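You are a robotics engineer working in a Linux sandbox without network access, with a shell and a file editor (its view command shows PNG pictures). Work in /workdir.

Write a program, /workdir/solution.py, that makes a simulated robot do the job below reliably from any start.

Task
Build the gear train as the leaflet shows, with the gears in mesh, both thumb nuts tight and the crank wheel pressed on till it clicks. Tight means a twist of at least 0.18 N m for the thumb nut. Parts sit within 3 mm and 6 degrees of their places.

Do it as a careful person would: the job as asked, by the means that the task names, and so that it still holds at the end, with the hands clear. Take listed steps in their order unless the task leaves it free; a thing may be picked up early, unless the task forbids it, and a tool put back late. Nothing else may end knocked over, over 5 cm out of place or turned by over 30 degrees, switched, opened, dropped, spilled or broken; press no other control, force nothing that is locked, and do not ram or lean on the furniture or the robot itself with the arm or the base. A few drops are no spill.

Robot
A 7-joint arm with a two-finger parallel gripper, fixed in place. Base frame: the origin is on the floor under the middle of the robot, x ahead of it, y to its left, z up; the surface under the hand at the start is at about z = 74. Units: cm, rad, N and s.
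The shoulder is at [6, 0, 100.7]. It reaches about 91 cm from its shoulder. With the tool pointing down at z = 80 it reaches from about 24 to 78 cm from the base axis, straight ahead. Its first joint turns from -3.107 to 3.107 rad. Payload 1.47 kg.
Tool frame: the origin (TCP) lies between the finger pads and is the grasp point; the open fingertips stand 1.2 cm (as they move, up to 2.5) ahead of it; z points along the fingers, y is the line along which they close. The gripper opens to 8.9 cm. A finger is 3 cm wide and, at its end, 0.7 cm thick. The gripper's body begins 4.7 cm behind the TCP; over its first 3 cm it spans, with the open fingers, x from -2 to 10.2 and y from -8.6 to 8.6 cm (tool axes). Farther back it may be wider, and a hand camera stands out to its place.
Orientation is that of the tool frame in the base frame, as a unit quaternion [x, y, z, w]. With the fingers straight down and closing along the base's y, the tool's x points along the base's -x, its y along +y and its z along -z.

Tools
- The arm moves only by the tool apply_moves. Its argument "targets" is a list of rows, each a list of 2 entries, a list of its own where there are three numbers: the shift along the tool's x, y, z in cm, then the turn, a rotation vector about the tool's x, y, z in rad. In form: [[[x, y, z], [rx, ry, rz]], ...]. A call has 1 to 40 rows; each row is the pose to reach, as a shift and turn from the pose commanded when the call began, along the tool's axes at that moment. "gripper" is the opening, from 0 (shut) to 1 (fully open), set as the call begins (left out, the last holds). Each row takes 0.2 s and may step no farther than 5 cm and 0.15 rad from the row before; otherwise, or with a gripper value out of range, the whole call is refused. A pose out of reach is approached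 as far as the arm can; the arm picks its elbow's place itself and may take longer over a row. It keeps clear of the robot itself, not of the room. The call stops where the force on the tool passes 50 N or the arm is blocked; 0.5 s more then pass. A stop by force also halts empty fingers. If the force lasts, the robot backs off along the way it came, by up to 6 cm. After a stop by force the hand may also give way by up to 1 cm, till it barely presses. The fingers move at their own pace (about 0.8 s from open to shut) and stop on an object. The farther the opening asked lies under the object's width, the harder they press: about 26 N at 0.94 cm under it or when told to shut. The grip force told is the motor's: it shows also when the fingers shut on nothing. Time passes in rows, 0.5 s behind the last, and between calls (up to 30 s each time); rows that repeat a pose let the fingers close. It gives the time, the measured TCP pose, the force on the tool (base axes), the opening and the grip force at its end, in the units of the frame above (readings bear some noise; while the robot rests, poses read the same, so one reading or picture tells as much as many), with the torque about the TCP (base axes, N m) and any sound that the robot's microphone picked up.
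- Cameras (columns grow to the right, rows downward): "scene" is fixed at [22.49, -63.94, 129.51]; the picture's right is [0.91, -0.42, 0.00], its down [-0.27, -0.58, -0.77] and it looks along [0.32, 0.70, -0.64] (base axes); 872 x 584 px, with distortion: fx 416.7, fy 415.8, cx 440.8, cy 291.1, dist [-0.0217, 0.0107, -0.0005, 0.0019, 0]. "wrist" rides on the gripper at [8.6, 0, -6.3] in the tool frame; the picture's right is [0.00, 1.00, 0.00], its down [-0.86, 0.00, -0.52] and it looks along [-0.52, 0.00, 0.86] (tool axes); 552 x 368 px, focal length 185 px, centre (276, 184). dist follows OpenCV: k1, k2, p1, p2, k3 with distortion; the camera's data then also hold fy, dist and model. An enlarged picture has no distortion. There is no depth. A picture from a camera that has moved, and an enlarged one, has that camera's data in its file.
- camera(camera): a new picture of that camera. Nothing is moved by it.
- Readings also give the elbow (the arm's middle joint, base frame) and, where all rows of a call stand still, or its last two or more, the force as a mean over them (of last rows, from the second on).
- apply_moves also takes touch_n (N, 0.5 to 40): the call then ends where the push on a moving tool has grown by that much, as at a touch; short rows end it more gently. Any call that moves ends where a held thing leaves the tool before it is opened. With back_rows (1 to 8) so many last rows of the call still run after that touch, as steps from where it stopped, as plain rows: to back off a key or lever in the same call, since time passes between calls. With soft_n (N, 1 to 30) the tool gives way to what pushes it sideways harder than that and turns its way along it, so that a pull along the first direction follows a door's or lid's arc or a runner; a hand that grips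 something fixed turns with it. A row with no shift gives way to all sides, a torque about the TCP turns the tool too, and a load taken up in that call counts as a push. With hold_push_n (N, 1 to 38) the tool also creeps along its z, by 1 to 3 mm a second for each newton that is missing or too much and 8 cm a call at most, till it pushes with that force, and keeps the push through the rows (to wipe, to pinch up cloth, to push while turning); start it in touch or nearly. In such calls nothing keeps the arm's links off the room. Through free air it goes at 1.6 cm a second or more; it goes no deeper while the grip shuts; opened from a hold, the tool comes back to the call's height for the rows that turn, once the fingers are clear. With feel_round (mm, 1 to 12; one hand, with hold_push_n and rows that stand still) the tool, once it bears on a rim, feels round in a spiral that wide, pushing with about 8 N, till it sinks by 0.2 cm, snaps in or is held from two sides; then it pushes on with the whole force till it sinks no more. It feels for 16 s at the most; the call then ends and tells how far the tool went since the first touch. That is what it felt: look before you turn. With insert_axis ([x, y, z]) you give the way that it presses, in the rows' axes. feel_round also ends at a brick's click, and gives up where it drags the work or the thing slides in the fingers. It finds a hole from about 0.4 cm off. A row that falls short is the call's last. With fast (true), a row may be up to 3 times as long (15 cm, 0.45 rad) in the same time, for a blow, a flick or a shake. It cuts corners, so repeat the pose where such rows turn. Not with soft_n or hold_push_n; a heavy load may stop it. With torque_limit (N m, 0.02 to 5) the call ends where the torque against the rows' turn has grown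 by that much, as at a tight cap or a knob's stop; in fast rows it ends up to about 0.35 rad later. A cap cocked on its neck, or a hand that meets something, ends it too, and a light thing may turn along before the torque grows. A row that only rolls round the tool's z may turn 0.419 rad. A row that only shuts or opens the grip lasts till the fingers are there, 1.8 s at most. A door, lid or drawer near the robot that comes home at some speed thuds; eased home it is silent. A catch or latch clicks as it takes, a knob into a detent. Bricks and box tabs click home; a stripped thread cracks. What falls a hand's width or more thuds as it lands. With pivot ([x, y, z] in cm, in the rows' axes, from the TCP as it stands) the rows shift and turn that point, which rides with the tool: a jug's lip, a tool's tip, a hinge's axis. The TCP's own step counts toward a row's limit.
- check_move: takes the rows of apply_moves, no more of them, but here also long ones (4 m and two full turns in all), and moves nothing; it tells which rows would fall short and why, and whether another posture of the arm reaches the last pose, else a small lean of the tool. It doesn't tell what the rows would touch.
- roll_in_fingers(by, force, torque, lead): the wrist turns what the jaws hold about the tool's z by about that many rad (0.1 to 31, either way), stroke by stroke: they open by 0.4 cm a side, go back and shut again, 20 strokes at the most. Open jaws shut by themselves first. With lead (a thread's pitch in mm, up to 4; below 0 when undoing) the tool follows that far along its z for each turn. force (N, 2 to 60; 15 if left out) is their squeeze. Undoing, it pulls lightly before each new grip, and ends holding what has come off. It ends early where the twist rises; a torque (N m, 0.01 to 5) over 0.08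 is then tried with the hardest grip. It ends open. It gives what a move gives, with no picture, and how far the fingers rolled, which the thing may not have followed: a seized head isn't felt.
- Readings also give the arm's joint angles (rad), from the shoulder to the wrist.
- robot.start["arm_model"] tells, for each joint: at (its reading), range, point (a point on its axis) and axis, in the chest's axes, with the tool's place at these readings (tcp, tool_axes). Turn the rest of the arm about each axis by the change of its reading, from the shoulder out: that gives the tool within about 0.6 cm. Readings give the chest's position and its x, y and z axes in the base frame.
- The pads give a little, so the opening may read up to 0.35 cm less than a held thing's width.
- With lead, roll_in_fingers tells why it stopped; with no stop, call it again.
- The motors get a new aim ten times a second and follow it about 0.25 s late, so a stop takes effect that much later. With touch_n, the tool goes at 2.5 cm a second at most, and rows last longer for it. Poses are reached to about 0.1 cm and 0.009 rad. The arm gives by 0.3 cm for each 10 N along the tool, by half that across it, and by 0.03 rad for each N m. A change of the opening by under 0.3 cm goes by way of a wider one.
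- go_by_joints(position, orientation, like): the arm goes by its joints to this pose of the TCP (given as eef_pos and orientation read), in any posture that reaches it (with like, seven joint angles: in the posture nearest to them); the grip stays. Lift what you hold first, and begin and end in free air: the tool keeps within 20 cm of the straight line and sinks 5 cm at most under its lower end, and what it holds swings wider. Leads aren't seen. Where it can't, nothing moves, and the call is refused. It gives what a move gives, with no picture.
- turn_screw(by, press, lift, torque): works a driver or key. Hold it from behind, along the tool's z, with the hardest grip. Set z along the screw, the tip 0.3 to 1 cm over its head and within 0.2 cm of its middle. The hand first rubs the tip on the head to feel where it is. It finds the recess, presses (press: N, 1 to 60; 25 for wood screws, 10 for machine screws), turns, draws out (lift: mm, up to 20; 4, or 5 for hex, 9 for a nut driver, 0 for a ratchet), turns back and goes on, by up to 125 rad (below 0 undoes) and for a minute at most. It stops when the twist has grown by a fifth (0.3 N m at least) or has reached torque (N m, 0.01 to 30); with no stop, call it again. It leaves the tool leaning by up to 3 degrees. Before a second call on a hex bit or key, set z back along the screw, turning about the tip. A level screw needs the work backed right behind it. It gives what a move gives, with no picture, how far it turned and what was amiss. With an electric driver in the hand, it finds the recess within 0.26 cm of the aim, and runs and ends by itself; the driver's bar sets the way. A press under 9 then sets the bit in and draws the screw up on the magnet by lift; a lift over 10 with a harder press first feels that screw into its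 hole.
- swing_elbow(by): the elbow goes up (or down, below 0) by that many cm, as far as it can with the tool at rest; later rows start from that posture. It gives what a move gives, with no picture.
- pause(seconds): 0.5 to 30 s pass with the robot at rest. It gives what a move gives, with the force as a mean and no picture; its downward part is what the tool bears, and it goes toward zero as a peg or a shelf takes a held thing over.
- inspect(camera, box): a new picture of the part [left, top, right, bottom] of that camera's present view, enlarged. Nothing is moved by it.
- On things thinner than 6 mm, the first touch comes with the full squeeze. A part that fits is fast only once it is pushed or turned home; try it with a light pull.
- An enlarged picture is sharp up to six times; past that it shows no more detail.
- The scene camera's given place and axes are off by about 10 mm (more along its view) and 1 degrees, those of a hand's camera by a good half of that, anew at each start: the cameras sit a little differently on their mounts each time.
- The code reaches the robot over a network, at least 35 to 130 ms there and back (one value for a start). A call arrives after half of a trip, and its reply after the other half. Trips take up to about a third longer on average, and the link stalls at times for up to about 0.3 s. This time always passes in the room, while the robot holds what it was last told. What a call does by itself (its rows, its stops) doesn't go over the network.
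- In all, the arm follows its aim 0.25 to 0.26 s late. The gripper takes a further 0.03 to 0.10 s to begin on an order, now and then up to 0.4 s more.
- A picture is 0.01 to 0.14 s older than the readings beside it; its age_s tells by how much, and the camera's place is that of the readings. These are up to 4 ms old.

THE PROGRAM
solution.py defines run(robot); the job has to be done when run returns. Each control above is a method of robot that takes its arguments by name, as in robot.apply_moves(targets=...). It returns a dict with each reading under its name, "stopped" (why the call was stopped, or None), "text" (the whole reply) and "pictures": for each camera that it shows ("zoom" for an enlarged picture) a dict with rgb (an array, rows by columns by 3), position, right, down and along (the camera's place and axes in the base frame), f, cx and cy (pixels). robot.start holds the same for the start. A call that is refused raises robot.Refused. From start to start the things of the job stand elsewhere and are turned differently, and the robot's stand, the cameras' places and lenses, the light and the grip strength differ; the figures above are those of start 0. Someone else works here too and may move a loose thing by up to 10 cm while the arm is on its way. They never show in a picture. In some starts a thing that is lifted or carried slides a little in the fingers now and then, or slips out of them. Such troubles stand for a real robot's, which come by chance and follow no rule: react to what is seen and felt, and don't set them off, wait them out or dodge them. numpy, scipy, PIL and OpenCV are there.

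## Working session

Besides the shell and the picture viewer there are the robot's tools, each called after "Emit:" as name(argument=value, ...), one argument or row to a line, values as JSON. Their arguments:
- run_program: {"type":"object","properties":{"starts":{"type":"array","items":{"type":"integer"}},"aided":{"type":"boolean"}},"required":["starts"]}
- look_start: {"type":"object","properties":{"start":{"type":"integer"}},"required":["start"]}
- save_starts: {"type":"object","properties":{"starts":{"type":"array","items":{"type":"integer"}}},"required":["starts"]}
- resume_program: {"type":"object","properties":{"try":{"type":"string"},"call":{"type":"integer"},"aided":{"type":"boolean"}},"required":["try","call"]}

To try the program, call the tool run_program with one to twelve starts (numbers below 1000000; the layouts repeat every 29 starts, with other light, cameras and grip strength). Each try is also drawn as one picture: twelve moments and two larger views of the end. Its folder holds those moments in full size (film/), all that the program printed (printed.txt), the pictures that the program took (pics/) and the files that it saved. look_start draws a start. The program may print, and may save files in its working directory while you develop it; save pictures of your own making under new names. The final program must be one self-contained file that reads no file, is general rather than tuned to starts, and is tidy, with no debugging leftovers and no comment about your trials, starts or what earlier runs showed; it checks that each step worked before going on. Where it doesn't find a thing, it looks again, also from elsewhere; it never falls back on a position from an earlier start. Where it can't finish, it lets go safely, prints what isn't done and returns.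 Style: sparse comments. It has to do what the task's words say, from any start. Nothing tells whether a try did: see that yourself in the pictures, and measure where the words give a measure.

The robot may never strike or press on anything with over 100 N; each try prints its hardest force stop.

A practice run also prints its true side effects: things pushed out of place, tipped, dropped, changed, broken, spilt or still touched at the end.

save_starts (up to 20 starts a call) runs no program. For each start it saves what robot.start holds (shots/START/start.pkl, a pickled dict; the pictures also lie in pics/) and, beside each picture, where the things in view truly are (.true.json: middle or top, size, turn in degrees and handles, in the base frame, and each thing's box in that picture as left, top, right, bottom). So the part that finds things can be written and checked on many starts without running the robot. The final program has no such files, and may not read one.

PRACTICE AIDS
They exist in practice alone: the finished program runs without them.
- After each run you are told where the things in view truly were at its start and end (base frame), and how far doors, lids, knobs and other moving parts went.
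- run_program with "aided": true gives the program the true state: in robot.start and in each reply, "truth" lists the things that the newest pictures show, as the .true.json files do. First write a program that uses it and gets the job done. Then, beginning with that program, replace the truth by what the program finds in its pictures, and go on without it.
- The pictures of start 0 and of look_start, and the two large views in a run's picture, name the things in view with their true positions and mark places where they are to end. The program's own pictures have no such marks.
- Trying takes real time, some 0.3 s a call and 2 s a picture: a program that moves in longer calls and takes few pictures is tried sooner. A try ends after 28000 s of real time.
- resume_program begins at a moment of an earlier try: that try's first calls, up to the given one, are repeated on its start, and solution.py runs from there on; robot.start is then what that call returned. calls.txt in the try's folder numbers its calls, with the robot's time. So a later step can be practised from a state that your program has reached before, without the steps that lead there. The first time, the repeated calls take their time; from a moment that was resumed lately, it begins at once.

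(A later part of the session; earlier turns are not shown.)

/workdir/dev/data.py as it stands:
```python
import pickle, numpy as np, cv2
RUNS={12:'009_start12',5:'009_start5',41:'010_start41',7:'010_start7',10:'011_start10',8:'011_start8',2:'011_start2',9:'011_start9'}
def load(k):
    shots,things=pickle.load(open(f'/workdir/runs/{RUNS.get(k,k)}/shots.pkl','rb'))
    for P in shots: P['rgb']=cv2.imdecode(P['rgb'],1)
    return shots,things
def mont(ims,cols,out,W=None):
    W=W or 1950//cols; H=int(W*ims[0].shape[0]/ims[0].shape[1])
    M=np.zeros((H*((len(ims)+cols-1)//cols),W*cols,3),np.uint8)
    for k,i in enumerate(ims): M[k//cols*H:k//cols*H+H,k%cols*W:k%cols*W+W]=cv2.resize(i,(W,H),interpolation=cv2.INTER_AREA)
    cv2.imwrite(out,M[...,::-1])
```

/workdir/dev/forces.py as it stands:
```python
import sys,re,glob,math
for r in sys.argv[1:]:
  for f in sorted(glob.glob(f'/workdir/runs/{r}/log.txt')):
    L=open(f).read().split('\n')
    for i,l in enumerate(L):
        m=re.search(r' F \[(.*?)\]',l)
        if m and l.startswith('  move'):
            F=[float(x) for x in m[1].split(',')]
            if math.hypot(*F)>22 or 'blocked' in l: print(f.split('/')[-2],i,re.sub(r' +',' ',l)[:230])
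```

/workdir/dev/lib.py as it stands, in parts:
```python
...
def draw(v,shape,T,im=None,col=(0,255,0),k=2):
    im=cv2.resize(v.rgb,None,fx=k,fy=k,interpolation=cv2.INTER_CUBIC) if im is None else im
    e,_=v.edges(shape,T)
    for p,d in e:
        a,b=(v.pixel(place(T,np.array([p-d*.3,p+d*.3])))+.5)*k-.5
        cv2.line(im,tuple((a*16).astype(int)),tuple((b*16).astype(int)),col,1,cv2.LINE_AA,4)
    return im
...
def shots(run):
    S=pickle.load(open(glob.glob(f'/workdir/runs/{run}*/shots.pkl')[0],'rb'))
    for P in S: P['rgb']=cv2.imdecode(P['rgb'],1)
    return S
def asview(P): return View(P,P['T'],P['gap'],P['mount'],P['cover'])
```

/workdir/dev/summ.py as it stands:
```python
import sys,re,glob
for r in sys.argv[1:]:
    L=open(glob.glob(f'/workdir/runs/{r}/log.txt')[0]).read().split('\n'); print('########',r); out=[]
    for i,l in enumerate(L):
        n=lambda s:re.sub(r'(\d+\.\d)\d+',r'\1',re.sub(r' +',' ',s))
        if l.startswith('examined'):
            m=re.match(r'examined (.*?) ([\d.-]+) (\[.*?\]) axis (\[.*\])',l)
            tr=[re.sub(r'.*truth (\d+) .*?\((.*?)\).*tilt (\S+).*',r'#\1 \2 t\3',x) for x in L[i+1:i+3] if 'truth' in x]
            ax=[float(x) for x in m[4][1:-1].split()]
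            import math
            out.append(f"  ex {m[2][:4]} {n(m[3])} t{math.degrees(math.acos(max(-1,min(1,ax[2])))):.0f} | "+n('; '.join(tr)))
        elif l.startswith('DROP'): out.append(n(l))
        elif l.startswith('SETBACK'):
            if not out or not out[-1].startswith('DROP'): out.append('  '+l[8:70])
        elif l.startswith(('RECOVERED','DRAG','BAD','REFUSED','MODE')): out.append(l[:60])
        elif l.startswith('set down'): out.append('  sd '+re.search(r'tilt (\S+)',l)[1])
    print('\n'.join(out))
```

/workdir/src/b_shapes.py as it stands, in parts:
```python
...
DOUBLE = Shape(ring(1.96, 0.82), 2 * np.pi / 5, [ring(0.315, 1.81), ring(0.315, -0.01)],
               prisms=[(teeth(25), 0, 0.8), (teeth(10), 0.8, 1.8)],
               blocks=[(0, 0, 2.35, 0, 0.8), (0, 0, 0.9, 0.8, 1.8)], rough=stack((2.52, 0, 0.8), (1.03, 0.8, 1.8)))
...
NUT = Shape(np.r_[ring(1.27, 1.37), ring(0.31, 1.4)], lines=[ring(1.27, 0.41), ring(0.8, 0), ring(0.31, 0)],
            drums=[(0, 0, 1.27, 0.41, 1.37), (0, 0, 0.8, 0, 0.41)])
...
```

```bash
cd /workdir; python dev/summ.py 019_start38 019_start30 019_start37 | cut -c1-120; python dev/forces.py '019*'; grep -c leant runs/019*/log.txt; tail -qn1 runs/019*/log.txt
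```

```text
######## 019_start38
MODE A
DROP long spacer [62.9 -7.3 81.3 ]
  ex 0.71 [63.0 -7.3 75.3] t0 | #34 63.0 -7.4 76.3 t0
DROP drive pinion [55.4 6.0 78.8 ]
  ex 0.78 [55.4 6.0 74.0] t0 | #43 55.5 6.0 76.7 t0
DROP first thumb nut [ 50.2 -11.7 78.2 ]
  ex 0.20 [ 52.6 -12.1 76.6] t73 | #78 80.7 -10.2 74.7 t0; #78 53.7 -11.4 74.7 t180
  ex 0.80 [ 53.7 -11.3 73.7 ] t0 | #99 80.7 -10.2 74.7 t0; #99 53.7 -11.4 74.7 t180
  first thumb nut it did not come tight
  ex 0.26 [62.2 11.3 75.1] t90 | #106 80.7 -10.2 74.7 t0; #106 61.9 10.5 75.0 t32
  ex 0.16 [62.3 -2.9 78.9] t23 | #127 80.7 -10.2 74.7 t0; #127 61.9 10.5 75.0 t32
  ex 0.37 [62.5 7.6 80.7] t53 | #130 80.7 -10.2 74.7 t0; #130 61.9 10.5 75.0 t32
  ex 0.76 [61.9 10.1 74.3] t31 | #133 80.7 -10.2 74.7 t0; #133 61.9 10.5 75.0 t32
  first thumb nut it was not where it had been seen
  ex 0.81 [61.9 10.1 74.3] t32 | #138 80.7 -10.2 74.7 t0; #138 61.9 10.5 75.0 t32
  first thumb nut it was not where it had been seen
  ex 0.81 [61.9 10.0 74.3] t31 | #143 80.7 -10.2 74.7 t0; #143 61.9 10.5 75.0 t32
  first thumb nut it was not where it had been seen
  ex 0.79 [61.9 10.1 74.3] t31 | #148 80.7 -10.2 74.7 t0; #148 61.9 10.5 75.0 t32
  first thumb nut it was not where it had been seen
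  ex 0.77 [61.9 10.1 74.3] t31 | #153 80.7 -10.2 74.7 t0; #153 61.9 10.5 75.0 t32
  first thumb nut it was not where it had been seen
  ex 0.79 [61.9 10.1 74.3] t31 | #158 80.7 -10.2 74.7 t0; #158 61.9 10.5 75.0 t32
  first thumb nut it was not where it had been seen
  ex 0.82 [61.9 10.1 74.3] t31 | #163 80.7 -10.2 74.7 t0; #163 61.9 10.5 75.0 t32
  first thumb nut it was not where it had been seen
  ex 0.78 [61.9 10.1 74.3] t31 | #168 80.7 -10.2 74.7 t0; #168 61.9 10.5 75.0 t32
  first thumb nut it was not where it had been seen
  ex 0.77 [61.9 10.1 74.3 ] t31 | #173 80.7 -10.2 74.7 t0; #173 61.9 10.5 75.0 t32
  first thumb nut it was not where it had been seen
  ex 0.78 [61.9 10.1 74.3] t32 | #178 80.7 -10.2 74.7 t0; #178 61.9 10.5 75.0 t32
  first thumb nut it was not where it had been seen
  ex 0.82 [61.9 10.0 74.3] t31 | #183 80.7 -10.2 74.7 t0; #183 61.9 10.5 75.0 t32
  first thumb nut it was not where it had been seen
  ex 0.77 [61.9 10.0 74.3] t31 | #188 80.7 -10.2 74.7 t0; #188 61.9 10.5 75.0 t32
  first thumb nut it was not where it had been seen
######## 019_start30
MODE A
DROP short spacer [50.7 -0.8 79.3 ]
  ex 0.93 [48.2 -1.3 73.9] t0 | #28 48.3 -1.4 74.5 t180
DROP long spacer [ 51.1 -12.3 79.7 ]
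  ex 0.79 [ 51.1 -12.4 74.7] t90 | #39 50.3 -12.9 74.7 t90
  sd 1.200
  long spacer it had to be stood up
REFUSED [ 43.397 -16.643  89.215]
  ex 0.96 [ 45.1 -16.3 74.0] t0 | #44 45.2 -16.3 74.9 t0
DROP drive pinion [58.4 -5.1 81.3 ]
  ex 0.11 [59.9 -6.9 85.7] t139 | #55 69.9 -3.1 74.9 t98
  ex 0.55 [71.3 -5.3 75.3] t99 | #76 69.9 -3.1 74.9 t98
  sd -0.600
  drive pinion it had to be stood up
  ex 0.73 [ 45.0 -14.8 74.0] t0 | #81 45.0 -14.8 76.7 t0
DROP yellow double gear [ 57.9 -10.1 81.8 ]
  ex 0.65 [ 57.9 -10.2 75.4] t0 | #92 58.0 -10.2 76.3 t0
DROP blue output gear [65.4 2.2 79.2 ]
  ex 0.72 [65.4 2.3 74.8] t19 | #107 65.4 2.2 75.4 t19
  sd -0.550
  blue output gear it had to be stood up
  ex 0.77 [39.9 5.4 73.9] t0 | #112 40.0 5.5 74.6 t0
  blue output gear injected after mounting
  ex 0.70 [ 58.0 -17.4 77.3] t0 | #119 58.0 -17.4 77.9 t0
DROP bridge plate [57.5 -9.8 81.8 ]
  ex 0.74 [53.0 -9.8 74.9] t20 | #128 52.9 -9.9 75.3 t161
DRAG bridge plate [54.644 -1.911 79.316] [-3.5  0.   0. ]
  bridge plate it lay too close to something
  ex 0.72 [52.9 -9.9 74.9] t21 | #132 52.8 -9.9 75.3 t161
  sd 0.050
  bridge plate it had to be stood up
  ex 0.81 [ 44.8 -17.0 74.0] t0 | #137 44.8 -17.0 74.4 t180
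DROP first thumb nut [55.5 -0.5 81.5 ]
  ex 0.78 [55.4 0.0 74.3 ] t33 | #148 55.4 0.4 75.0 t32; #148 72.3 -2.7 74.7 t0
  sd -0.550
  first thumb nut it had to be stood up
  ex 0.96 [44.9 -4.5 73.9] t0 | #153 45.0 -4.6 74.7 t0; #153 72.3 -2.7 74.7 t0
DROP second thumb nut [ 66.1 -12.3 79.8 ]
  ex 0.00 [ 66.1 -12.3 0. ] t0 | #164 58.0 -2.4 80.1 t0; #164 73.4 -13.0 74.7 t0
  ex 0.87 [ 73.3 -12.9 73.9 ] t0 | #185 58.0 -2.4 80.1 t0; #185 73.4 -13.0 74.7 t0
DROP crank wheel [59.3 -7.1 81.8 ]
  ex 0.57 [59.3 -6.3 77.4] t89 | #200 60.9 -6.3 77.4 t90
DRAG crank wheel [60.319 -6.289 82.381] [3.5 0.  0. ]
  crank wheel the fingers did not get hold of it
  ex 0.69 [64.9 -4.4 76.1] t150 | #205 65.1 -5.2 74.8 t149
  sd 1.300
  crank wheel it had to be stood up
  ex 0.91 [45.2 -8.0 73.9] t0 | #210 45.2 -8.1 75.5 t0
######## 019_start37
MODE A
DROP short spacer [48.9 5.5 79.9 ]
  ex 0.97 [50.3 5.4 73.9] t0 | #28 50.3 5.5 74.5 t180
DROP long spacer [57.0 -3.8 81.4 ]
  ex 0.76 [55.3 -2.7 75.1] t0 | #43 55.4 -2.8 76.2 t180
DROP drive pinion [59.9 4.7 81.4 ]
  ex 0.70 [60.0 4.8 75.1 ] t0 | #54 60.0 4.8 77.9 t0
DROP yellow double gear [57.0 -3.7 81.7 ]
  ex 0.04 [53.9 -5.9 79.4] t33 | #65 50.8 -3.7 74.9 t180
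  ex 0.72 [50.7 -3.7 75.8] t180 | #86 50.8 -3.7 74.9 t180
  sd 1.250
  yellow double gear it had to be stood up
  ex 0.78 [43.4 -0.7 73.9] t0 | #91 43.5 -0.8 74.9 t0
DROP red double gear [57.9 -4.0 81.9 ]
  ex 0.65 [58.0 -3.7 76.3] t0 | #102 58.0 -3.8 77.2 t0
DROP bridge plate [ 59.8 -20.7 81.2 ]
  ex 0.79 [ 59.5 -21.0 75.7] t3 | #117 59.6 -21.0 76.2 t3
DROP first thumb nut [61.1 -7.9 80.9 ]
  ex 0.19 [62.0 -9.9 79.9] t0 | #128 75.6 -13.3 74.7 t0; #128 66.8 -9.2 74.7 t180
  ex 0.78 [66.8 -9.2 75.3 ] t175 | #149 75.6 -13.3 74.7 t0; #149 66.8 -9.2 74.7 t180
  sd 1.200
  first thumb nut it had to be stood up
  ex 0.62 [70.1 1.7 75.3] t89 | #154 75.6 -13.3 74.7 t0; #154 70.1 2.4 75.3 t90
  sd 1.200
  first thumb nut it had to be stood up
  ex 0.93 [70.0 5.2 74.0] t0 | #159 75.6 -13.3 74.7 t0; #159 70.0 5.2 74.7 t0
  second thumb nut injected after mounting
  ex 0.93 [ 57.9 -11.6 79.3] t0 | #172 57.9 -11.6 80.1 t0; #172 58.0 7.6 80.1 t0
DROP crank wheel [55.7 0.9 82.0 ]
  ex 0.33 [53.9 -0.8 76.8 ] t93 | #181 50.8 6.3 74.8 t149
  ex 0.29 [53.7 -2.5 76.7 ] t87 | #184 50.8 6.3 74.8 t149
  ex 0.29 [55.9 -4.4 73.9] t0 | #205 50.8 6.3 74.8 t149
  ex 0.29 [53.6 -2.9 76.4 ] t86 | #208 50.8 6.3 74.8 t149
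  ex 0.70 [50.6 7.0 76.1] t150 | #211 50.8 6.3 74.8 t149
  sd 1.300
  crank wheel it had to be stood up
  ex 0.72 [45.3 1.6 76.1] t150 | #216 45.5 0.9 74.8 t149
  sd 1.200
  crank wheel it had to be stood up
  ex 0.94 [45.0 -1.0 73.9] t0 | #221 45.0 -1.0 75.5 t0
runs/019_start30/log.txt:0
runs/019_start33/log.txt:0
runs/019_start37/log.txt:0
runs/019_start38/log.txt:0
runs/019_start39/log.txt:0
runs/019_start40/log.txt:0
cpu 370.966cpu 484.372cpu 483.165cpu 331.070cpu 421.900cpu 277.086
```

```bash
cd /workdir; python dev/summ.py 019_start33 019_start39 019_start40 | cut -c1-120; grep -h elbow runs/019*/log.txt | cut -c1-120 | head -24
```

```text
######## 019_start33
MODE A
DROP red double gear [54.8 7.9 81.8 ]
  ex 0.12 [54.0 6.8 77.7] t115 | #52 51.5 8.2 75.5 t15
  ex 0.19 [51.4 8.2 75.1] t0 | #73 51.5 8.2 75.5 t15
  ex 0.00 [56. 8.8 0. ] t0 | #76 51.5 8.2 75.5 t15
  ex 0.00 [57.2 -4.8 0. ] t0 | #79 51.5 8.2 75.5 t15
  ex 0.21 [51.4 8.2 75.1] t0 | #94 51.5 8.2 75.5 t15
  ex 0.00 [60.4 7.9 0. ] t0 | #97 51.5 8.2 75.5 t15
  ex 0.00 [55.4 7.9 0. ] t0 | #100 51.5 8.2 75.5 t15
  ex 0.02 [58.2 3.8 81.1] t140 | #103 51.5 8.2 75.5 t15
  ex 0.25 [53.2 5.9 77.8] t90 | #106 51.5 8.2 75.5 t15
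  ex 0.00 [60.4 12.4 0. ] t0 | #109 51.5 8.2 75.5 t15
  ex 0.00 [55.4 12.4 0. ] t0 | #112 51.5 8.2 75.5 t15
  ex 0.00 [60.4 -1.0 0. ] t0 | #115 51.5 8.2 75.5 t15
  ex 0.00 [55.4 -1.0 0. ] t0 | #118 51.5 8.2 75.5 t15
  ex 0.00 [60.4 16.9 0. ] t0 | #121 51.5 8.2 75.5 t15
  ex 0.00 [55.4 16.9 0. ] t0 | #124 51.5 8.2 75.5 t15
  red double gear it was not found
  ex 0.10 [54.4 6.8 75.1 ] t0 | #127 51.5 8.2 75.5 t15
  ex 0.24 [51.8 8.1 74.3 ] t12 | #148 51.5 8.2 75.5 t15
  ex 0.00 [56. 8.8 0. ] t0 | #151 51.5 8.2 75.5 t15
  ex 0.00 [ 48.8 -21.6 0. ] t0 | #154 51.5 8.2 75.5 t15
  ex 0.56 [51.7 8.2 74.7 ] t15 | #169 51.5 8.2 75.5 t15
  sd -0.050
  red double gear it had to be stood up
  ex 0.74 [45.3 0.5 73.9] t0 | #174 45.3 0.6 74.9 t0
  bridge plate injected after mounting
  ex 0.72 [58.0 7.9 78.6 ] t0 | #193 58.0 8.0 79.0 t0
  second thumb nut it slipped from the fingers
  ex 0.89 [69.1 19.2 74.0] t0 | #208 58.0 17.6 80.1 t0; #208 69.1 19.3 74.7 t0
######## 019_start39
MODE A
DROP short spacer [54.6 3.7 80.5 ]
  ex 0.91 [54.6 3.7 75.1 ] t0 | #28 54.6 3.7 75.7 t0
  short spacer it slipped from the fingers
  ex 0.83 [56.1 4.2 75.1] t0 | #33 56.1 4.3 75.7 t180
DROP long spacer [50.9 4.6 79.2]
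  ex 0.00 [51. 4.6 0. ] t0 | #50 55.9 4.7 75.9 t90
  ex 0.61 [55.1 4.0 75.8] t90 | #71 55.9 4.7 75.9 t90
  sd 1.200
  long spacer it had to be stood up
  ex 0.96 [43.6 5.7 73.9] t0 | #76 43.7 5.8 74.9 t0
DROP drive pinion [57.9 13.4 81.2 ]
  ex 0.70 [57.9 13.3 75.3] t0 | #87 58.0 13.4 78.1 t0
DROP blue output gear [63.4 21.0 79.7]
  ex 0.71 [63.8 20.5 74.6] t15 | #108 63.9 20.6 75.3 t15
  sd 0.450
  blue output gear it had to be stood up
  ex 0.79 [63.6 32.9 74.3] t0 | #113 63.6 32.9 75.0 t0
DROP bridge plate [58.0 8.0 81.8 ]
  ex 0.67 [57.9 7.9 78.5] t0 | #124 58.0 8.0 79.0 t0
DROP first thumb nut [57.1 12.1 81.8 ]
  ex 0.33 [57.9 13.3 79.4] t0 | #133 44.5 12.9 74.7 t180; #133 69.8 -5.7 74.7 t0
  ex 0.32 [57.9 13.3 79.3] t0 | #136 44.5 12.9 74.7 t180; #136 69.8 -5.7 74.7 t0
  ex 0.78 [44.5 12.8 75.3] t177 | #157 44.5 12.9 74.7 t180; #157 69.8 -5.7 74.7 t0
  sd 1.200
  first thumb nut it had to be stood up
  ex 0.67 [44.2 14.3 75.2] t89 | #162 43.9 15.0 75.3 t90; #162 69.8 -5.7 74.7 t0
  sd 1.200
  first thumb nut it had to be stood up
  ex 0.93 [41.3 17.6 73.9] t0 | #167 41.3 17.7 74.7 t0; #167 69.8 -5.7 74.7 t0
DROP second thumb nut [57.4 -2.5 81.2 ]
  ex 0.68 [56.3 -5.1 75.3] t180 | #178 57.9 17.6 80.1 t0; #178 56.4 -5.1 74.7 t180
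  sd 1.200
  second thumb nut it had to be stood up
  ex 0.63 [43.1 6.6 75.2] t90 | #183 57.9 17.6 80.1 t0; #183 43.3 6.0 75.3 t90
  sd 1.200
  second thumb nut it had to be stood up
  ex 0.93 [43.7 5.7 73.9] t0 | #188 57.9 17.6 80.1 t0; #188 43.7 5.7 74.7 t0
DROP crank wheel [57.6 16.9 81.7 ]
  ex 0.38 [57.3 14.8 77.2] t108 | #203 44.7 11.9 76.2 t90
  ex 0.29 [56.3 16.0 76.1] t62 | #206 44.7 11.9 76.2 t90
  ex 0.71 [43.6 12.9 76.1] t90 | #227 44.7 11.9 76.2 t90
  sd 1.200
  crank wheel it had to be stood up
  ex 0.89 [43.3 10.7 73.9] t0 | #232 43.3 10.8 75.5 t0
######## 019_start40
MODE A
DROP short spacer [57.8 6.2 81.5 ]
  ex 0.66 [58.0 6.1 75.4] t0 | #28 58.0 6.2 75.9 t0
DROP long spacer [55.1 0.6 81.3 ]
  ex 0.91 [55.1 0.7 75.2] t0 | #37 55.2 0.7 76.1 t0
DROP drive pinion [52.7 20.0 79.9]
  ex 0.62 [52.7 19.8 74. ] t0 | #48 52.7 19.9 76.7 t0
DROP yellow double gear [48.4 23.1 79.1 ]
  ex 0.72 [47.3 21.1 74.0] t0 | #59 47.4 21.1 74.9 t0
DROP red double gear [47.9 26.4 79.3 ]
  ex 0.21 [47.5 26.4 74.3] t7 | #70 47.3 26.5 75.6 t17
  ex 0.19 [47.4 26.5 74.3] t7 | #91 47.3 26.5 75.6 t17
  ex 0.00 [56.4 9.2 0. ] t0 | #94 47.3 26.5 75.6 t17
  ex 0.00 [56. 6.4 0. ] t0 | #97 47.3 26.5 75.6 t17
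  ex 0.00 [60.8 8. 0. ] t0 | #100 47.3 26.5 75.6 t17
  ex 0.00 [58.4 15.6 0. ] t0 | #103 47.3 26.5 75.6 t17
  ex 0.53 [47.5 26.4 74.7] t17 | #118 47.3 26.5 75.6 t17
  ex 0.20 [47.5 26.5 74.4] t9 | #121 47.3 26.5 75.6 t17
  sd 0.100
  red double gear it had to be stood up
  ex 0.72 [59.5 32.8 74.3] t0 | #126 59.6 32.9 75.3 t0
  second thumb nut injected after mounting
  ex 0.91 [57.9 -1.6 79.4 ] t0 | #159 57.9 -1.6 80.1 t0; #159 57.9 17.6 80.1 t0
elbow ((26.450 6.090 121.340) (0.361 0.635 -0.286 2.023 -0.831 1.367 2.618))
elbow ((26.450 6.090 121.340) (0.361 0.634 -0.286 2.023 -0.831 1.365 2.618))
elbow ((19.140 -4.450 127.080) (-0.131 0.332 -0.538 1.991 0.583 1.377 0.504))
elbow ((19.140 -4.450 127.080) (-0.131 0.332 -0.538 1.991 0.583 1.377 0.504))
elbow ((11.620 2.910 129.550) (0.564 0.049 -0.134 2.566 -0.735 0.838 -0.714))
elbow ((11.620 2.910 129.550) (0.564 0.049 -0.134 2.566 -0.735 0.838 -0.714))
elbow ((14.090 -1.870 129.200) (-0.166 0.112 -0.096 2.381 0.094 0.642 -1.501))
elbow ((14.090 -1.870 129.200) (-0.166 0.112 -0.096 2.381 0.094 0.642 -1.501))
elbow ((15.410 -3.590 128.680) (-0.349 0.157 -0.010 2.396 0.721 0.883 0.771))
elbow ((15.410 -3.590 128.680) (-0.349 0.157 -0.010 2.396 0.721 0.883 0.771))
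elbow ((17.760 3.940 127.840) (0.243 0.255 0.190 2.466 -1.299 1.449 2.733))
elbow ((17.660 3.750 127.820) (0.243 0.255 0.190 2.466 -1.299 1.447 2.731))
elbow ((13.440 0.770 129.700) (0.195 0.087 -0.194 2.503 0.119 0.579 0.986))
elbow ((13.440 0.770 129.700) (0.195 0.087 -0.194 2.503 0.119 0.579 0.986))
elbow ((29.140 7.030 118.290) (0.269 0.761 0.127 1.738 -0.641 1.815 2.829))
elbow ((29.140 7.030 118.290) (0.269 0.761 0.129 1.740 -0.641 1.815 2.829))
elbow ((31.510 -14.690 103.840) (-0.627 1.325 0.658 0.948 0.469 1.452 -2.063))
elbow ((31.890 -13.560 104.320) (-0.574 1.293 0.539 0.935 0.581 1.484 -2.101))
elbow ((32.730 -11.790 104.810) (-0.489 1.264 0.435 0.937 0.682 1.517 -2.138))
elbow ((32.730 -11.790 104.810) (-0.487 1.265 0.435 0.932 0.681 1.518 -2.136))
elbow ((21.620 14.040 121.800) (0.750 0.616 -0.089 2.066 -0.902 1.538 2.740))
elbow ((21.620 14.040 121.800) (0.750 0.616 -0.089 2.066 -0.901 1.538 2.738))
elbow ((23.680 9.160 123.050) (0.476 0.553 0.044 2.098 -0.922 1.503 2.738))
elbow ((23.680 9.160 123.050) (0.475 0.553 0.044 2.100 -0.922 1.501 2.738))
```

```bash
cd /workdir; cat > dev/y1.py <<'E'
from lib import *
ims=[]
S=shots('019_start38')
for P in S[97:100]: ims.append(draw(asview(P),NUT,S[99]['pose'],k=1))
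ims.append(draw(asview(S[133]),NUT,S[133]['pose'],k=1))
for i in (134,135): ims.append(draw(asview(S[i]),NUT,S[i]['pose'],k=1)); print(S[i]['tag'],S[i]['score'])
S=shots('019_start33')
for P in S[71:74]: ims.append(draw(asview(P),DOUBLE,S[73]['pose'],k=1))
S=shots('019_start40')
for P in S[68:71]: ims.append(draw(asview(P),DOUBLE,S[70]['pose'],k=1))
mont(ims,3,'/tmp/a.png',552)
E
cd dev; python y1.py; grep -A12 "truth 133" ../runs/019_start38/log.txt | cut -c1-200; grep -B3 -A14 "truth 103" ../runs/019_start38/log.txt | cut -c1-330 | tail -22
```

```text
loose 0.5158755628368522
loose 0.16623095524163894
    truth 133 thumb nut (80.700 -10.200 74.700) yaw 130.000 tilt 0 (74.000 75.400)
    truth 133 thumb nut (61.900 10.500 75.000) yaw 13.000 tilt 32 (73.500 76.400)
grip first thumb nut [61.922 10.121 74.313] 0.540 ([ 4.723  0.     0.    -1.    -0.     1.4  ] back 0.000 room 0.377 cost 2.802)
  move [61.906 11.584 85.   ] 2 {'gripper': np.float64(0.449438202247191)} err [-0.136  0.056 -0.03 ] [ 0.001 -0.001  0.   ] F [0.4, 0.2, 0.1] gap 4.0 t 659.1 
loose first thumb nut 0.516 [61.953 10.133 74.313] 1.879 moved [0.031 0.012]
    truth 134 thumb nut (80.700 -10.200 74.700) yaw 130.000 tilt 0 (74.000 75.400)
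    truth 134 thumb nut (61.900 10.500 75.000) yaw 13.000 tilt 32 (73.500 76.400)
grip first thumb nut [61.953 10.133 74.313] 0.540 ([ 4.736  0.     0.    -1.    -0.     1.4  ] back 0.000 room 0.327 cost 3.002)
  move [61.919 11.596 85.   ] 2 {'gripper': np.float64(0.449438202247191)} err [ 0.021  0.024 -0.03 ] [-0.004  0.001  0.004] F [-0.4, -0.2, 0.5] gap 4.0 t 663.6 
  move [61.919 11.596 79.341] 3 {} err [ 0.031  0.034 -0.081] [ 0.001 -0.004 -0.004] F [-0.3, -0.7, 0.2] gap 4.0 t 664.8 
loose first thumb nut 0.166 [60.911 10.283 74.313] 1.876 moved [-1.042  0.15 ]
    truth 135 thumb nut (80.700 -10.200 74.700) yaw 130.000 tilt 0 (74.000 75.400)
    truth 135 thumb nut (61.900 10.500 75.000) yaw 13.000 tilt 32 (73.500 76.400)
SETBACK first thumb nut it was not where it had been seen
    truth 102 gear train base (63.000 -2.000 77.300) yaw -90.000 tilt 0 (74.000 80.600)
held first thumb nut firm 0.544 [0.155 0.011 2.75 ] slid 0.745 [-0.1    0.018  3.07 ] pitch 0.048 was [0.034 0.    2.75 ] world [63.077  7.489 81.8  ] 0.000
SLID
    truth 103 thumb nut (80.700 -10.200 74.700) yaw 130.000 tilt 0 (74.000 75.400)
    truth 103 thumb nut (63.100 7.800 82.500) yaw 19.000 tilt 179 (81.800 83.200)
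  move [63.007  7.311 84.162] 2 {} err [ 0.053 -0.081  0.008] [-0.006 -0.003  0.002] F [0.1, -0.7, 0.8] gap 2.57 t 480.7 
  move [63.007  7.311 84.162] 2 {} err [-0.017  0.039 -0.002] [-0.003  0.003  0.002] F [0.1, -0.4, 0.2] gap 2.57 t 481.7 
  move [62.99   7.35  82.702] 11 {'touch_n': 8} err [-0.08   0.07   0.658] [-0.  0.  0.] F [0.0, 0.2, 0.2] gap 2.57 t 484.5 stopped in row 11: the force on the tool changed by as much as was asked; the commanded pose now lies on the row's line, as far along as the tool got
lowered first thumb nut foot 6.298 seat 6.000 entry 6.600
  move [62.886  7.661 83.199] 2 {} err [0.084 0.009 0.041] [-0.001 -0.001 -0.001] F [-1.2, 0.7, 0.5] gap 3.84 t 486.4 
  move [62.886  7.661 83.199] 2 {} err [-0.036  0.049 -0.039] [-0.001 -0.001 -0.   ] F [0.3, 0.0, 1.2] gap 3.84 t 487.4 
  move [62.886  7.661 83.199] 2 {} err [ 0.034 -0.101 -0.029] [-0.001 -0.001 -0.   ] F [-0.4, -0.4, -0.4] gap 3.84 t 488.4 
  move [62.886  7.661 83.199] 2 {} err [0.054 0.019 0.041] [ 0.001  0.007 -0.   ] F [-0.5, 0.2, 0.3] gap 3.84 t 489.4 
rolled [62.96  7.49 84.14] the grip shut on nothing
rolled [62.96  7.48 84.14] the jaws are shut, and hold nothing
rolled [62.96  7.48 84.14] the jaws are shut, and hold nothing
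rolled [62.96  7.49 84.14] the jaws are shut, and hold nothing
rolled [62.96  7.49 84.14] the jaws are shut, and hold nothing
rolled [62.96  7.49 84.14] the jaws are shut, and hold nothing
```

View /tmp/a.png

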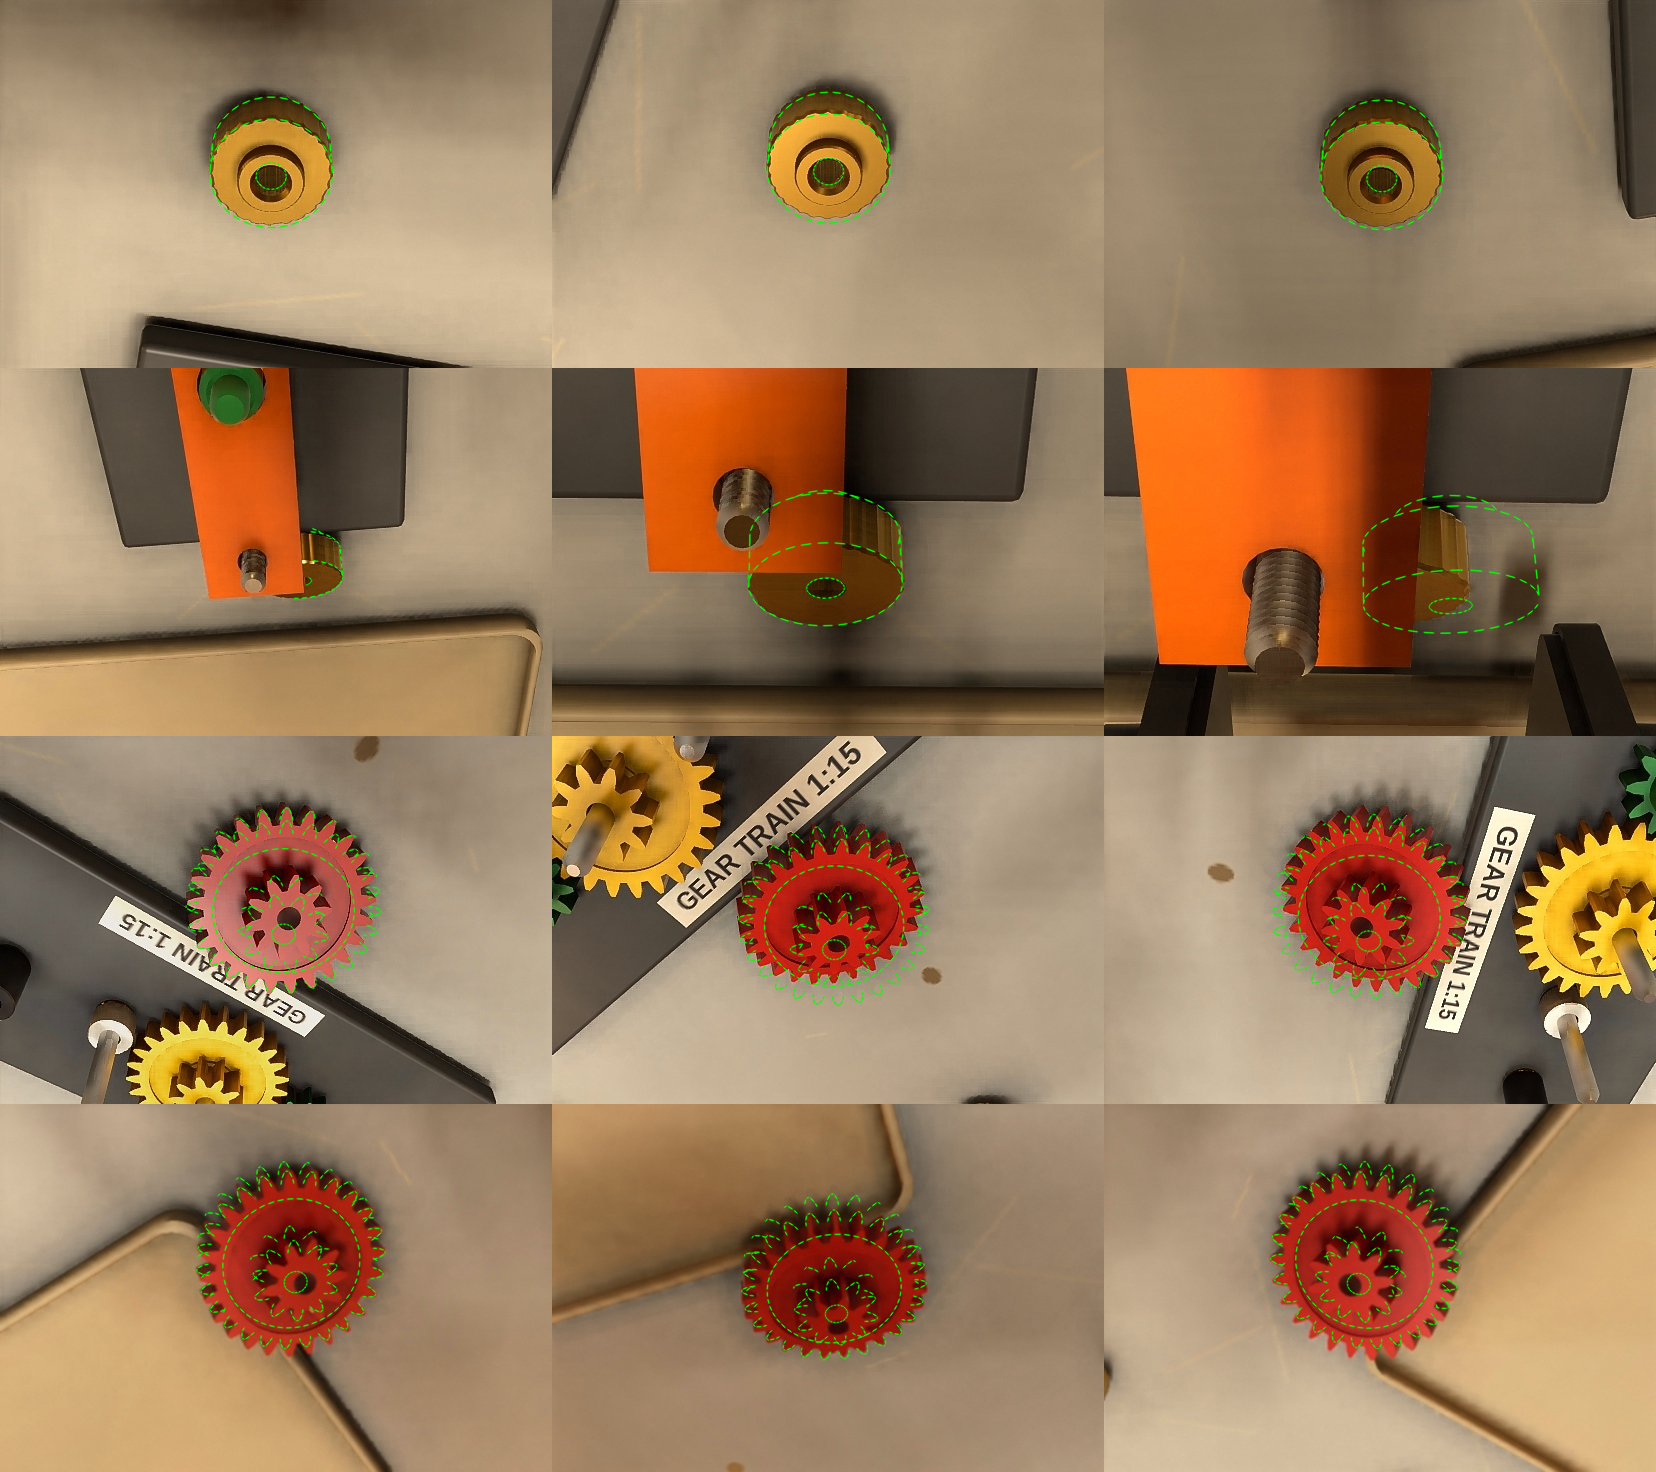

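```bash
cd /workdir; ls; ls src dev runs; wc -l src/*; cat build.sh
```

```text
__pycache__
build.sh
dev
pics
runs
shots
solution.py
src
start0
dev:
aid1.py
aid2.py
arm0.py
arm1.py
arm2.py
collect.py
data.py
debug.py
exam.pkl
faults.py
fix004.npy
fix004b.npy
fix004c.npy
forces.py
lib.py
mini.py
mont.py
sd.py
sol_014.py
src_017
src_old
summ.py
t1.py
t2.py
t3.py
t4.py
t5.py
t6.py
u1.py
u2.py
u3.py
u4.py
u5.py
u6.py
u7.py
u8.py
u9.py
v0.py
w1.py
w2.py
w3.py
w4.py
x1.py
x2.py
y1.py
y2.py
y3.py
y4.py
y5.py
y6.py

runs:
002_start0
003_start0
004_start0
005_start0
006_start0
007_start0
008_start0
009_start12
009_start5
010_start41
010_start7
011_start10
011_start2
011_start8
011_start9
012_start0
013_start1
013_start2
013_start3
013_start4
013_start5
013_start6
014_start1
014_start4
015_start10
015_start11
015_start12
015_start7
015_start8
015_start9
016_start7
017_start0
017_start13
017_start14
017_start2
017_start3
017_start5
017_start6
017_start7
018_start3
019_start30
019_start33
019_start37
019_start38
019_start39
019_start40

src:
a_geom.py
b_shapes.py
c_view.py
d_arm.py
e_bench.py
f_job.py
   77 src/a_geom.py
  192 src/b_shapes.py
  306 src/c_view.py
  133 src/d_arm.py
  296 src/e_bench.py
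  455 src/f_job.py
 1459 total
#!/bin/bash
cd /workdir
if [ "$1" = final ]; then cat src/*.py | grep -v '#D$' > solution.py; else cat src/*.py dev/debug.py $1 > solution.py; fi
python -m py_compile solution.py && wc solution.py
```

```bash
cd /workdir; cat src/a_geom.py src/b_shapes.py
```

```text
"""Builds the gear train: finds the parts with the wrist camera and sets them in the leaflet's order."""
import re
from dataclasses import dataclass

import cv2
import numpy as np
from scipy.ndimage import map_coordinates, maximum_filter
from scipy.spatial.transform import Rotation

UP = np.array([0.0, 0.0, 1.0])
OPEN = 8.9
TABLE = 74.0
SAFE = TABLE + 15
AREA = ((30, -58), (90, 58))
SHOULDER = np.array([6.0, 0.0, 100.7])
TINT = np.exp(2j * np.pi * np.arange(3) / 3)


def pose(at=(0, 0, 0), turn=(0, 0, 0)):
    T = np.eye(4)
    T[:3, :3] = Rotation.from_rotvec(turn).as_matrix()
    T[:3, 3] = at
    return T


def flat(at, yaw=0.0):
    return pose(at, (0, 0, yaw))


def hand(at, heading, tilt=0.0):
    """Fingers down, camera toward heading; tilt swings the fingers to the camera's side."""
    return flat(at, heading) @ pose(turn=(np.pi, 0, 0)) @ pose(turn=(0, tilt, 0))


def shifted(T, by):
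    return pose(by) @ T


def place(T, points):
    return np.asarray(points) @ T[:3, :3].T + T[:3, 3]


def rotvec(R):
    return Rotation.from_matrix(R[:3, :3]).as_rotvec()


def yaw_of(T):
    return np.arctan2(T[1, 0], T[0, 0])


def lean_of(T):
    return np.arccos(np.clip(T[2, 2], -1, 1))


def wrap(angle, period=2 * np.pi):
    return (angle + period / 2) % period - period / 2


def unit(v):
    return v / (np.linalg.norm(v, axis=-1, keepdims=True) + 1e-9)


def grid(*axes):
    return np.stack(np.meshgrid(*axes, indexing="ij"), -1).reshape(-1, len(axes))


def span(reach, step):
    n = int(round(reach / step))
    return np.arange(-n, n + 1) * step


def fingertip(gap):
    """How far the fingertips stand ahead of the TCP."""
    return np.sqrt(5.5 ** 2 - (gap / 2 - 0.894) ** 2) - 2.984


inv = np.linalg.inv


# Shapes. An edge is a short segment, given as its middle and its direction times its length.

def segments(corners, count=1):
    return np.array([(a + (b - a) * (i + 0.5) / count, (b - a) / count)
                     for a, b in zip(corners[:-1], corners[1:]) for i in range(count)])


def ring(radius, z, x=0.0):
    count = int(max(20, 24 * radius))
    way = np.exp(2j * np.pi * np.arange(count) / count)
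    at, along = x + radius * way, 2j * np.pi * radius * way / count
    return np.stack([np.c_[at.real, at.imag, np.full(count, z)], np.c_[along.real, along.imag, np.zeros(count)]], 1)


def oblong(length, width, z, y=0.0, counts=(40, 16)):
    corners = np.array([(1, 1), (-1, 1), (-1, -1), (1, -1), (1, 1)]) * (length / 2, width / 2)
    corners = np.c_[corners + (0, y), np.full(5, z)]
    return np.concatenate([segments(corners[i:i + 2], counts[i % 2]) for i in range(4)])


def teeth(count):
    pitch = count / 10
    flank = np.array([(pitch - 0.17, 0.175), (pitch, 0.147), (pitch + 0.195, 0.053)])
    outline = np.c_[np.r_[flank * (1, -1), flank[::-1]], np.zeros(6)]
    return np.concatenate([segments(place(flat((0, 0, 0), a), outline)) for a in 2 * np.pi * np.arange(count) / count])


def raised(edges, z):
    return edges + [z * UP, 0 * UP]


def facing(outline, eye):
    return ((eye - outline[:, 0]) * np.cross(outline[:, 1], UP)).sum(1) > 0


def behind(points, eye, drum):
    """Which points an upright drum (x, y, radius, bottom, top) hides from the eye."""
    x, y, radius, low, high = drum
    ray = eye - points
    ends = np.sort((np.array([low, high]) - points[:, 2:]) / (ray[:, 2:] + 1e-9), axis=1).clip(0, 1)
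    off = points[:, :2] - (x, y)
    nearest = -(off * ray[:, :2]).sum(1) / ((ray[:, :2] ** 2).sum(1) + 1e-9)
    nearest = nearest.clip(ends[:, 0], ends[:, 1])
    miss = np.linalg.norm(off + nearest[:, None] * ray[:, :2], axis=1)
    return (ends[:, 1] - ends[:, 0] > 1e-3) & (miss < radius - 0.02)


class Shape:
    """face: the level edges a thing is searched by; period: the turn after which it looks the same;
    rough: what it looks like out of focus."""

    fold = 2

    def __init__(self, face, period=0.0, lines=(), drums=(), prisms=(), blocks=(), rough=None):
        self.face, self.period, self.drums, self.prisms = face, period, drums, prisms
        self.rough = rough or self
        self.solids = [*drums, *blocks]
        self.lines = np.concatenate([face, *lines])
        rims = [raised(outline, z) for outline, *ends in prisms for z in ends]
        self.hull = np.concatenate([self.lines, *rims])[::2, 0]
        self.radius = np.linalg.norm(self.hull[:, :2], axis=1).max()
        self.spins = (np.arange(0, period + 1e-6, 0.12 / self.radius) if self.radius < 5 else
                      np.r_[span(0.04, 0.02), np.pi + span(0.04, 0.02)])

    def bottom(self, T):
        return place(T, self.hull)[:, 2].min()

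    def free_spins(self, T):
        """The turns about its own axis that keep it out of the table."""
        return [turn for turn in self.spins if self.bottom(T @ pose(turn=turn * UP)) > TABLE - 0.3] or self.spins

    def edges(self, eye):
        edges = [self.lines]
        for x, y, radius, low, high in self.drums:
            view = eye[:2] - (x, y)
            open_angle = np.arccos(min(1.0, radius / (np.linalg.norm(view) + 1e-9)))
            for a in np.arctan2(view[1], view[0]) + np.array([-1, 1]) * open_angle:
                side = (x + radius * np.cos(a), y + radius * np.sin(a))
                edges.append(segments(np.array([(*side, low), (*side, high)]), int((high - low) / 0.2)))
        for outline, low, high in self.prisms:
            near = facing(outline, eye)
            edges += [raised(outline[near | (eye[2] < low)], low), raised(outline[near | (eye[2] > high)], high)]
        return self.unhidden(np.concatenate(edges), eye)

    def unhidden(self, edges, eye):
        for solid in self.solids:
            edges = edges[~behind(edges[:, 0], eye, solid)]
        return edges


class Base(Shape):
    """A dark plate with a light label; its edges run with the darker side on their left."""

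    fold = 1

    def __init__(self):
        self.label = oblong(7.55, 1.14, 1.22, 3.35, (20, 14)) * [[1], [-1]]
        self.rim = oblong(23, 8.5, 1.07, counts=(36, 28))
        pins = [(u, 0, 0.45, 1.2, 5.9) for u in AXLES] + [(u, 0, 0.9, 1.2, 6.6) for u in STUDS]
        super().__init__(np.r_[self.label, self.rim], 2 * np.pi, blocks=pins)

    def edges(self, eye):
        return self.unhidden(np.r_[self.label, self.rim[~facing(self.rim, eye)]], eye)


class Tray(Shape):
    """The top of a tray's rim: a light line between darker sides."""

    fold = 1

    def __init__(self, length, width):
        self.half = np.array([length, width]) / 2
        outer, inner = (oblong(length - d, width - d, TRAY_RIM, counts=(40, 40)) for d in (0, 0.55))
        self.outline = Shape(inner, np.pi)
        super().__init__(np.r_[outer * [[1], [-1]], inner], np.pi)


def stack(*drums):
    """Plain drums (radius, bottom, top) on one axis."""
    return Shape(np.concatenate([ring(radius, z) for radius, *ends in drums for z in ends]),
                 drums=[(0, 0, *drum) for drum in drums])


def spacer(height):
    return Shape(np.r_[ring(0.7, height - 0.04), ring(0.32, height)], lines=[ring(0.7, 0.04), ring(0.32, 0)],
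                 drums=[(0, 0, 0.7, 0.04, height - 0.04)])


AXLES, STUDS = (5.4, 1.8, -1.8, -5.4), (9.6, -9.6)
BASE_HALF, BASE_TOP, PIN_TOPS = (11.5, 4.25), 1.2, 6.8
TRAY_FLOOR, TRAY_RIM = 0.4, 1.2
BASE = Base()
TRAYS = Tray(24, 19), Tray(26, 19)
LEAFLET = Shape(segments(np.array([(-21, 0, 0.1), (21, 0, 0.1)]), 80), np.pi)
PINION = Shape(ring(0.3, 5.4), 2 * np.pi / 10, [ring(0.64, 4.46), ring(0.5, 4.6), ring(0.65, 0.81), ring(0.32, -0.01)],
               drums=[(0, 0, 0.64, 0.8, 4.46), (0, 0, 0.39, 4.6, 5.25)], prisms=[(teeth(10), 0, 0.8)],
               blocks=[(0, 0, 0.9, 0, 0.8)], rough=stack((1.05, 0, 0.8), (0.64, 0.8, 4.5), (0.4, 4.5, 5.4)))
DOUBLE = Shape(ring(1.96, 0.82), 2 * np.pi / 5, [ring(0.315, 1.81), ring(0.315, -0.01)],
               prisms=[(teeth(25), 0, 0.8), (teeth(10), 0.8, 1.8)],
               blocks=[(0, 0, 2.35, 0, 0.8), (0, 0, 0.9, 0.8, 1.8)], rough=stack((2.52, 0, 0.8), (1.03, 0.8, 1.8)))
SINGLE = Shape(ring(1.96, 0.82), 2 * np.pi / 25, [ring(0.89, 1.17), ring(0.315, 1.21), ring(0.315, -0.01)],
               prisms=[(teeth(25), 0, 0.8)], blocks=[(0, 0, 2.35, 0, 0.8), (0, 0, 0.9, 0.8, 1.17)],
               rough=stack((2.52, 0, 0.8)))
BRIDGE = Shape(np.concatenate([oblong(21.2, 2.4, 0.8), ring(0.7, 0.8, AXLES[0])]
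                              + [ring(0.35, 0.8, u) for u in STUDS + AXLES[1:]]), 2 * np.pi,
               prisms=[(oblong(21.2, 2.4, 0, counts=(20, 8)), 0, 0.8)],
               rough=Shape(oblong(21.2, 2.4, 0.4, counts=(24, 4))))
NUT = Shape(np.r_[ring(1.27, 1.37), ring(0.31, 1.4)], lines=[ring(1.27, 0.41), ring(0.8, 0), ring(0.31, 0)],
            drums=[(0, 0, 1.27, 0.41, 1.37), (0, 0, 0.8, 0, 0.41)])
CRANK = Shape(np.r_[ring(2.19, 1.13), ring(1.7, 1.2)], 2 * np.pi,
              [ring(2.19, 0.13), ring(2.03, 0), ring(0.42, 0), ring(0.5, 2.93, 1.4)],
              drums=[(0, 0, 2.19, 0.13, 1.13), (1.4, 0, 0.5, 1.2, 2.93)], rough=stack((2.19, 0.1, 1.15)))


@dataclass(eq=False)
class Part:
    name: str
    shape: Shape
    width: float        # between the fingers
    height: float
    waist: float        # height of what the pads hold, over its foot
    topple: float       # the lean from which it still falls back upright
    along: float        # its place on the base's row of pins
    entry: float        # height of its foot over the table as it meets the pin
    seat: float         # and when it has come to rest there
    hue: float = None   # degrees, for the coloured parts
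    dark: bool = None   # for the spacers

    def __post_init__(self):
        self.reversible = self.dark is not None or self.shape is BRIDGE
        self.sure = 0.42 if self.shape is PINION else 0.56
        self.home = self.seat - 0.6 * (self.shape is NUT)
        self.middle = self.height / 2 * UP
        self.size = np.linalg.norm(self.shape.hull - self.middle, axis=1).max()
        self.flip = pose(2 * self.waist * UP, (np.pi, 0, 0))
        self.body = (oblong(20, 1.6, self.waist) if self.shape is BRIDGE else ring(0.36 * self.width, self.waist))[:, 0]


PARTS = [
    Part("short spacer", spacer(0.95), 1.4, 0.95, 0.5, 0.75, -1.8, 5.9, 1.4, dark=False),
    Part("long spacer", spacer(1.9), 1.4, 1.9, 0.95, 0.45, -5.4, 5.9, 1.4, dark=True),
    Part("drive pinion", PINION, 1.3, 5.4, 2.6, 0.25, 5.4, 5.2, 1.4, hue=134),
    Part("yellow double gear", DOUBLE, 5.4, 1.8, 0.4, 1.32, 1.8, 5.9, 1.4, hue=56),
    Part("red double gear", DOUBLE, 5.4, 1.8, 0.4, 1.32, -1.8, 5.9, 2.35, hue=2),
    Part("blue output gear", SINGLE, 5.4, 1.2, 0.4, 1.35, -5.4, 5.9, 3.3, hue=-144),
    Part("bridge plate", BRIDGE, 2.4, 0.8, 0.4, 1.2, 0.0, 6.8, 4.6, hue=30),
    Part("first thumb nut", NUT, 2.6, 1.4, 0.9, 0.6, 9.6, 6.6, 6.0, hue=48),
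    Part("second thumb nut", NUT, 2.6, 1.4, 0.9, 0.6, -9.6, 6.6, 6.0, hue=48),
    Part("crank wheel", CRANK, 4.4, 3.0, 0.65, 1.1, 5.4, 6.8, 6.0),
]
```

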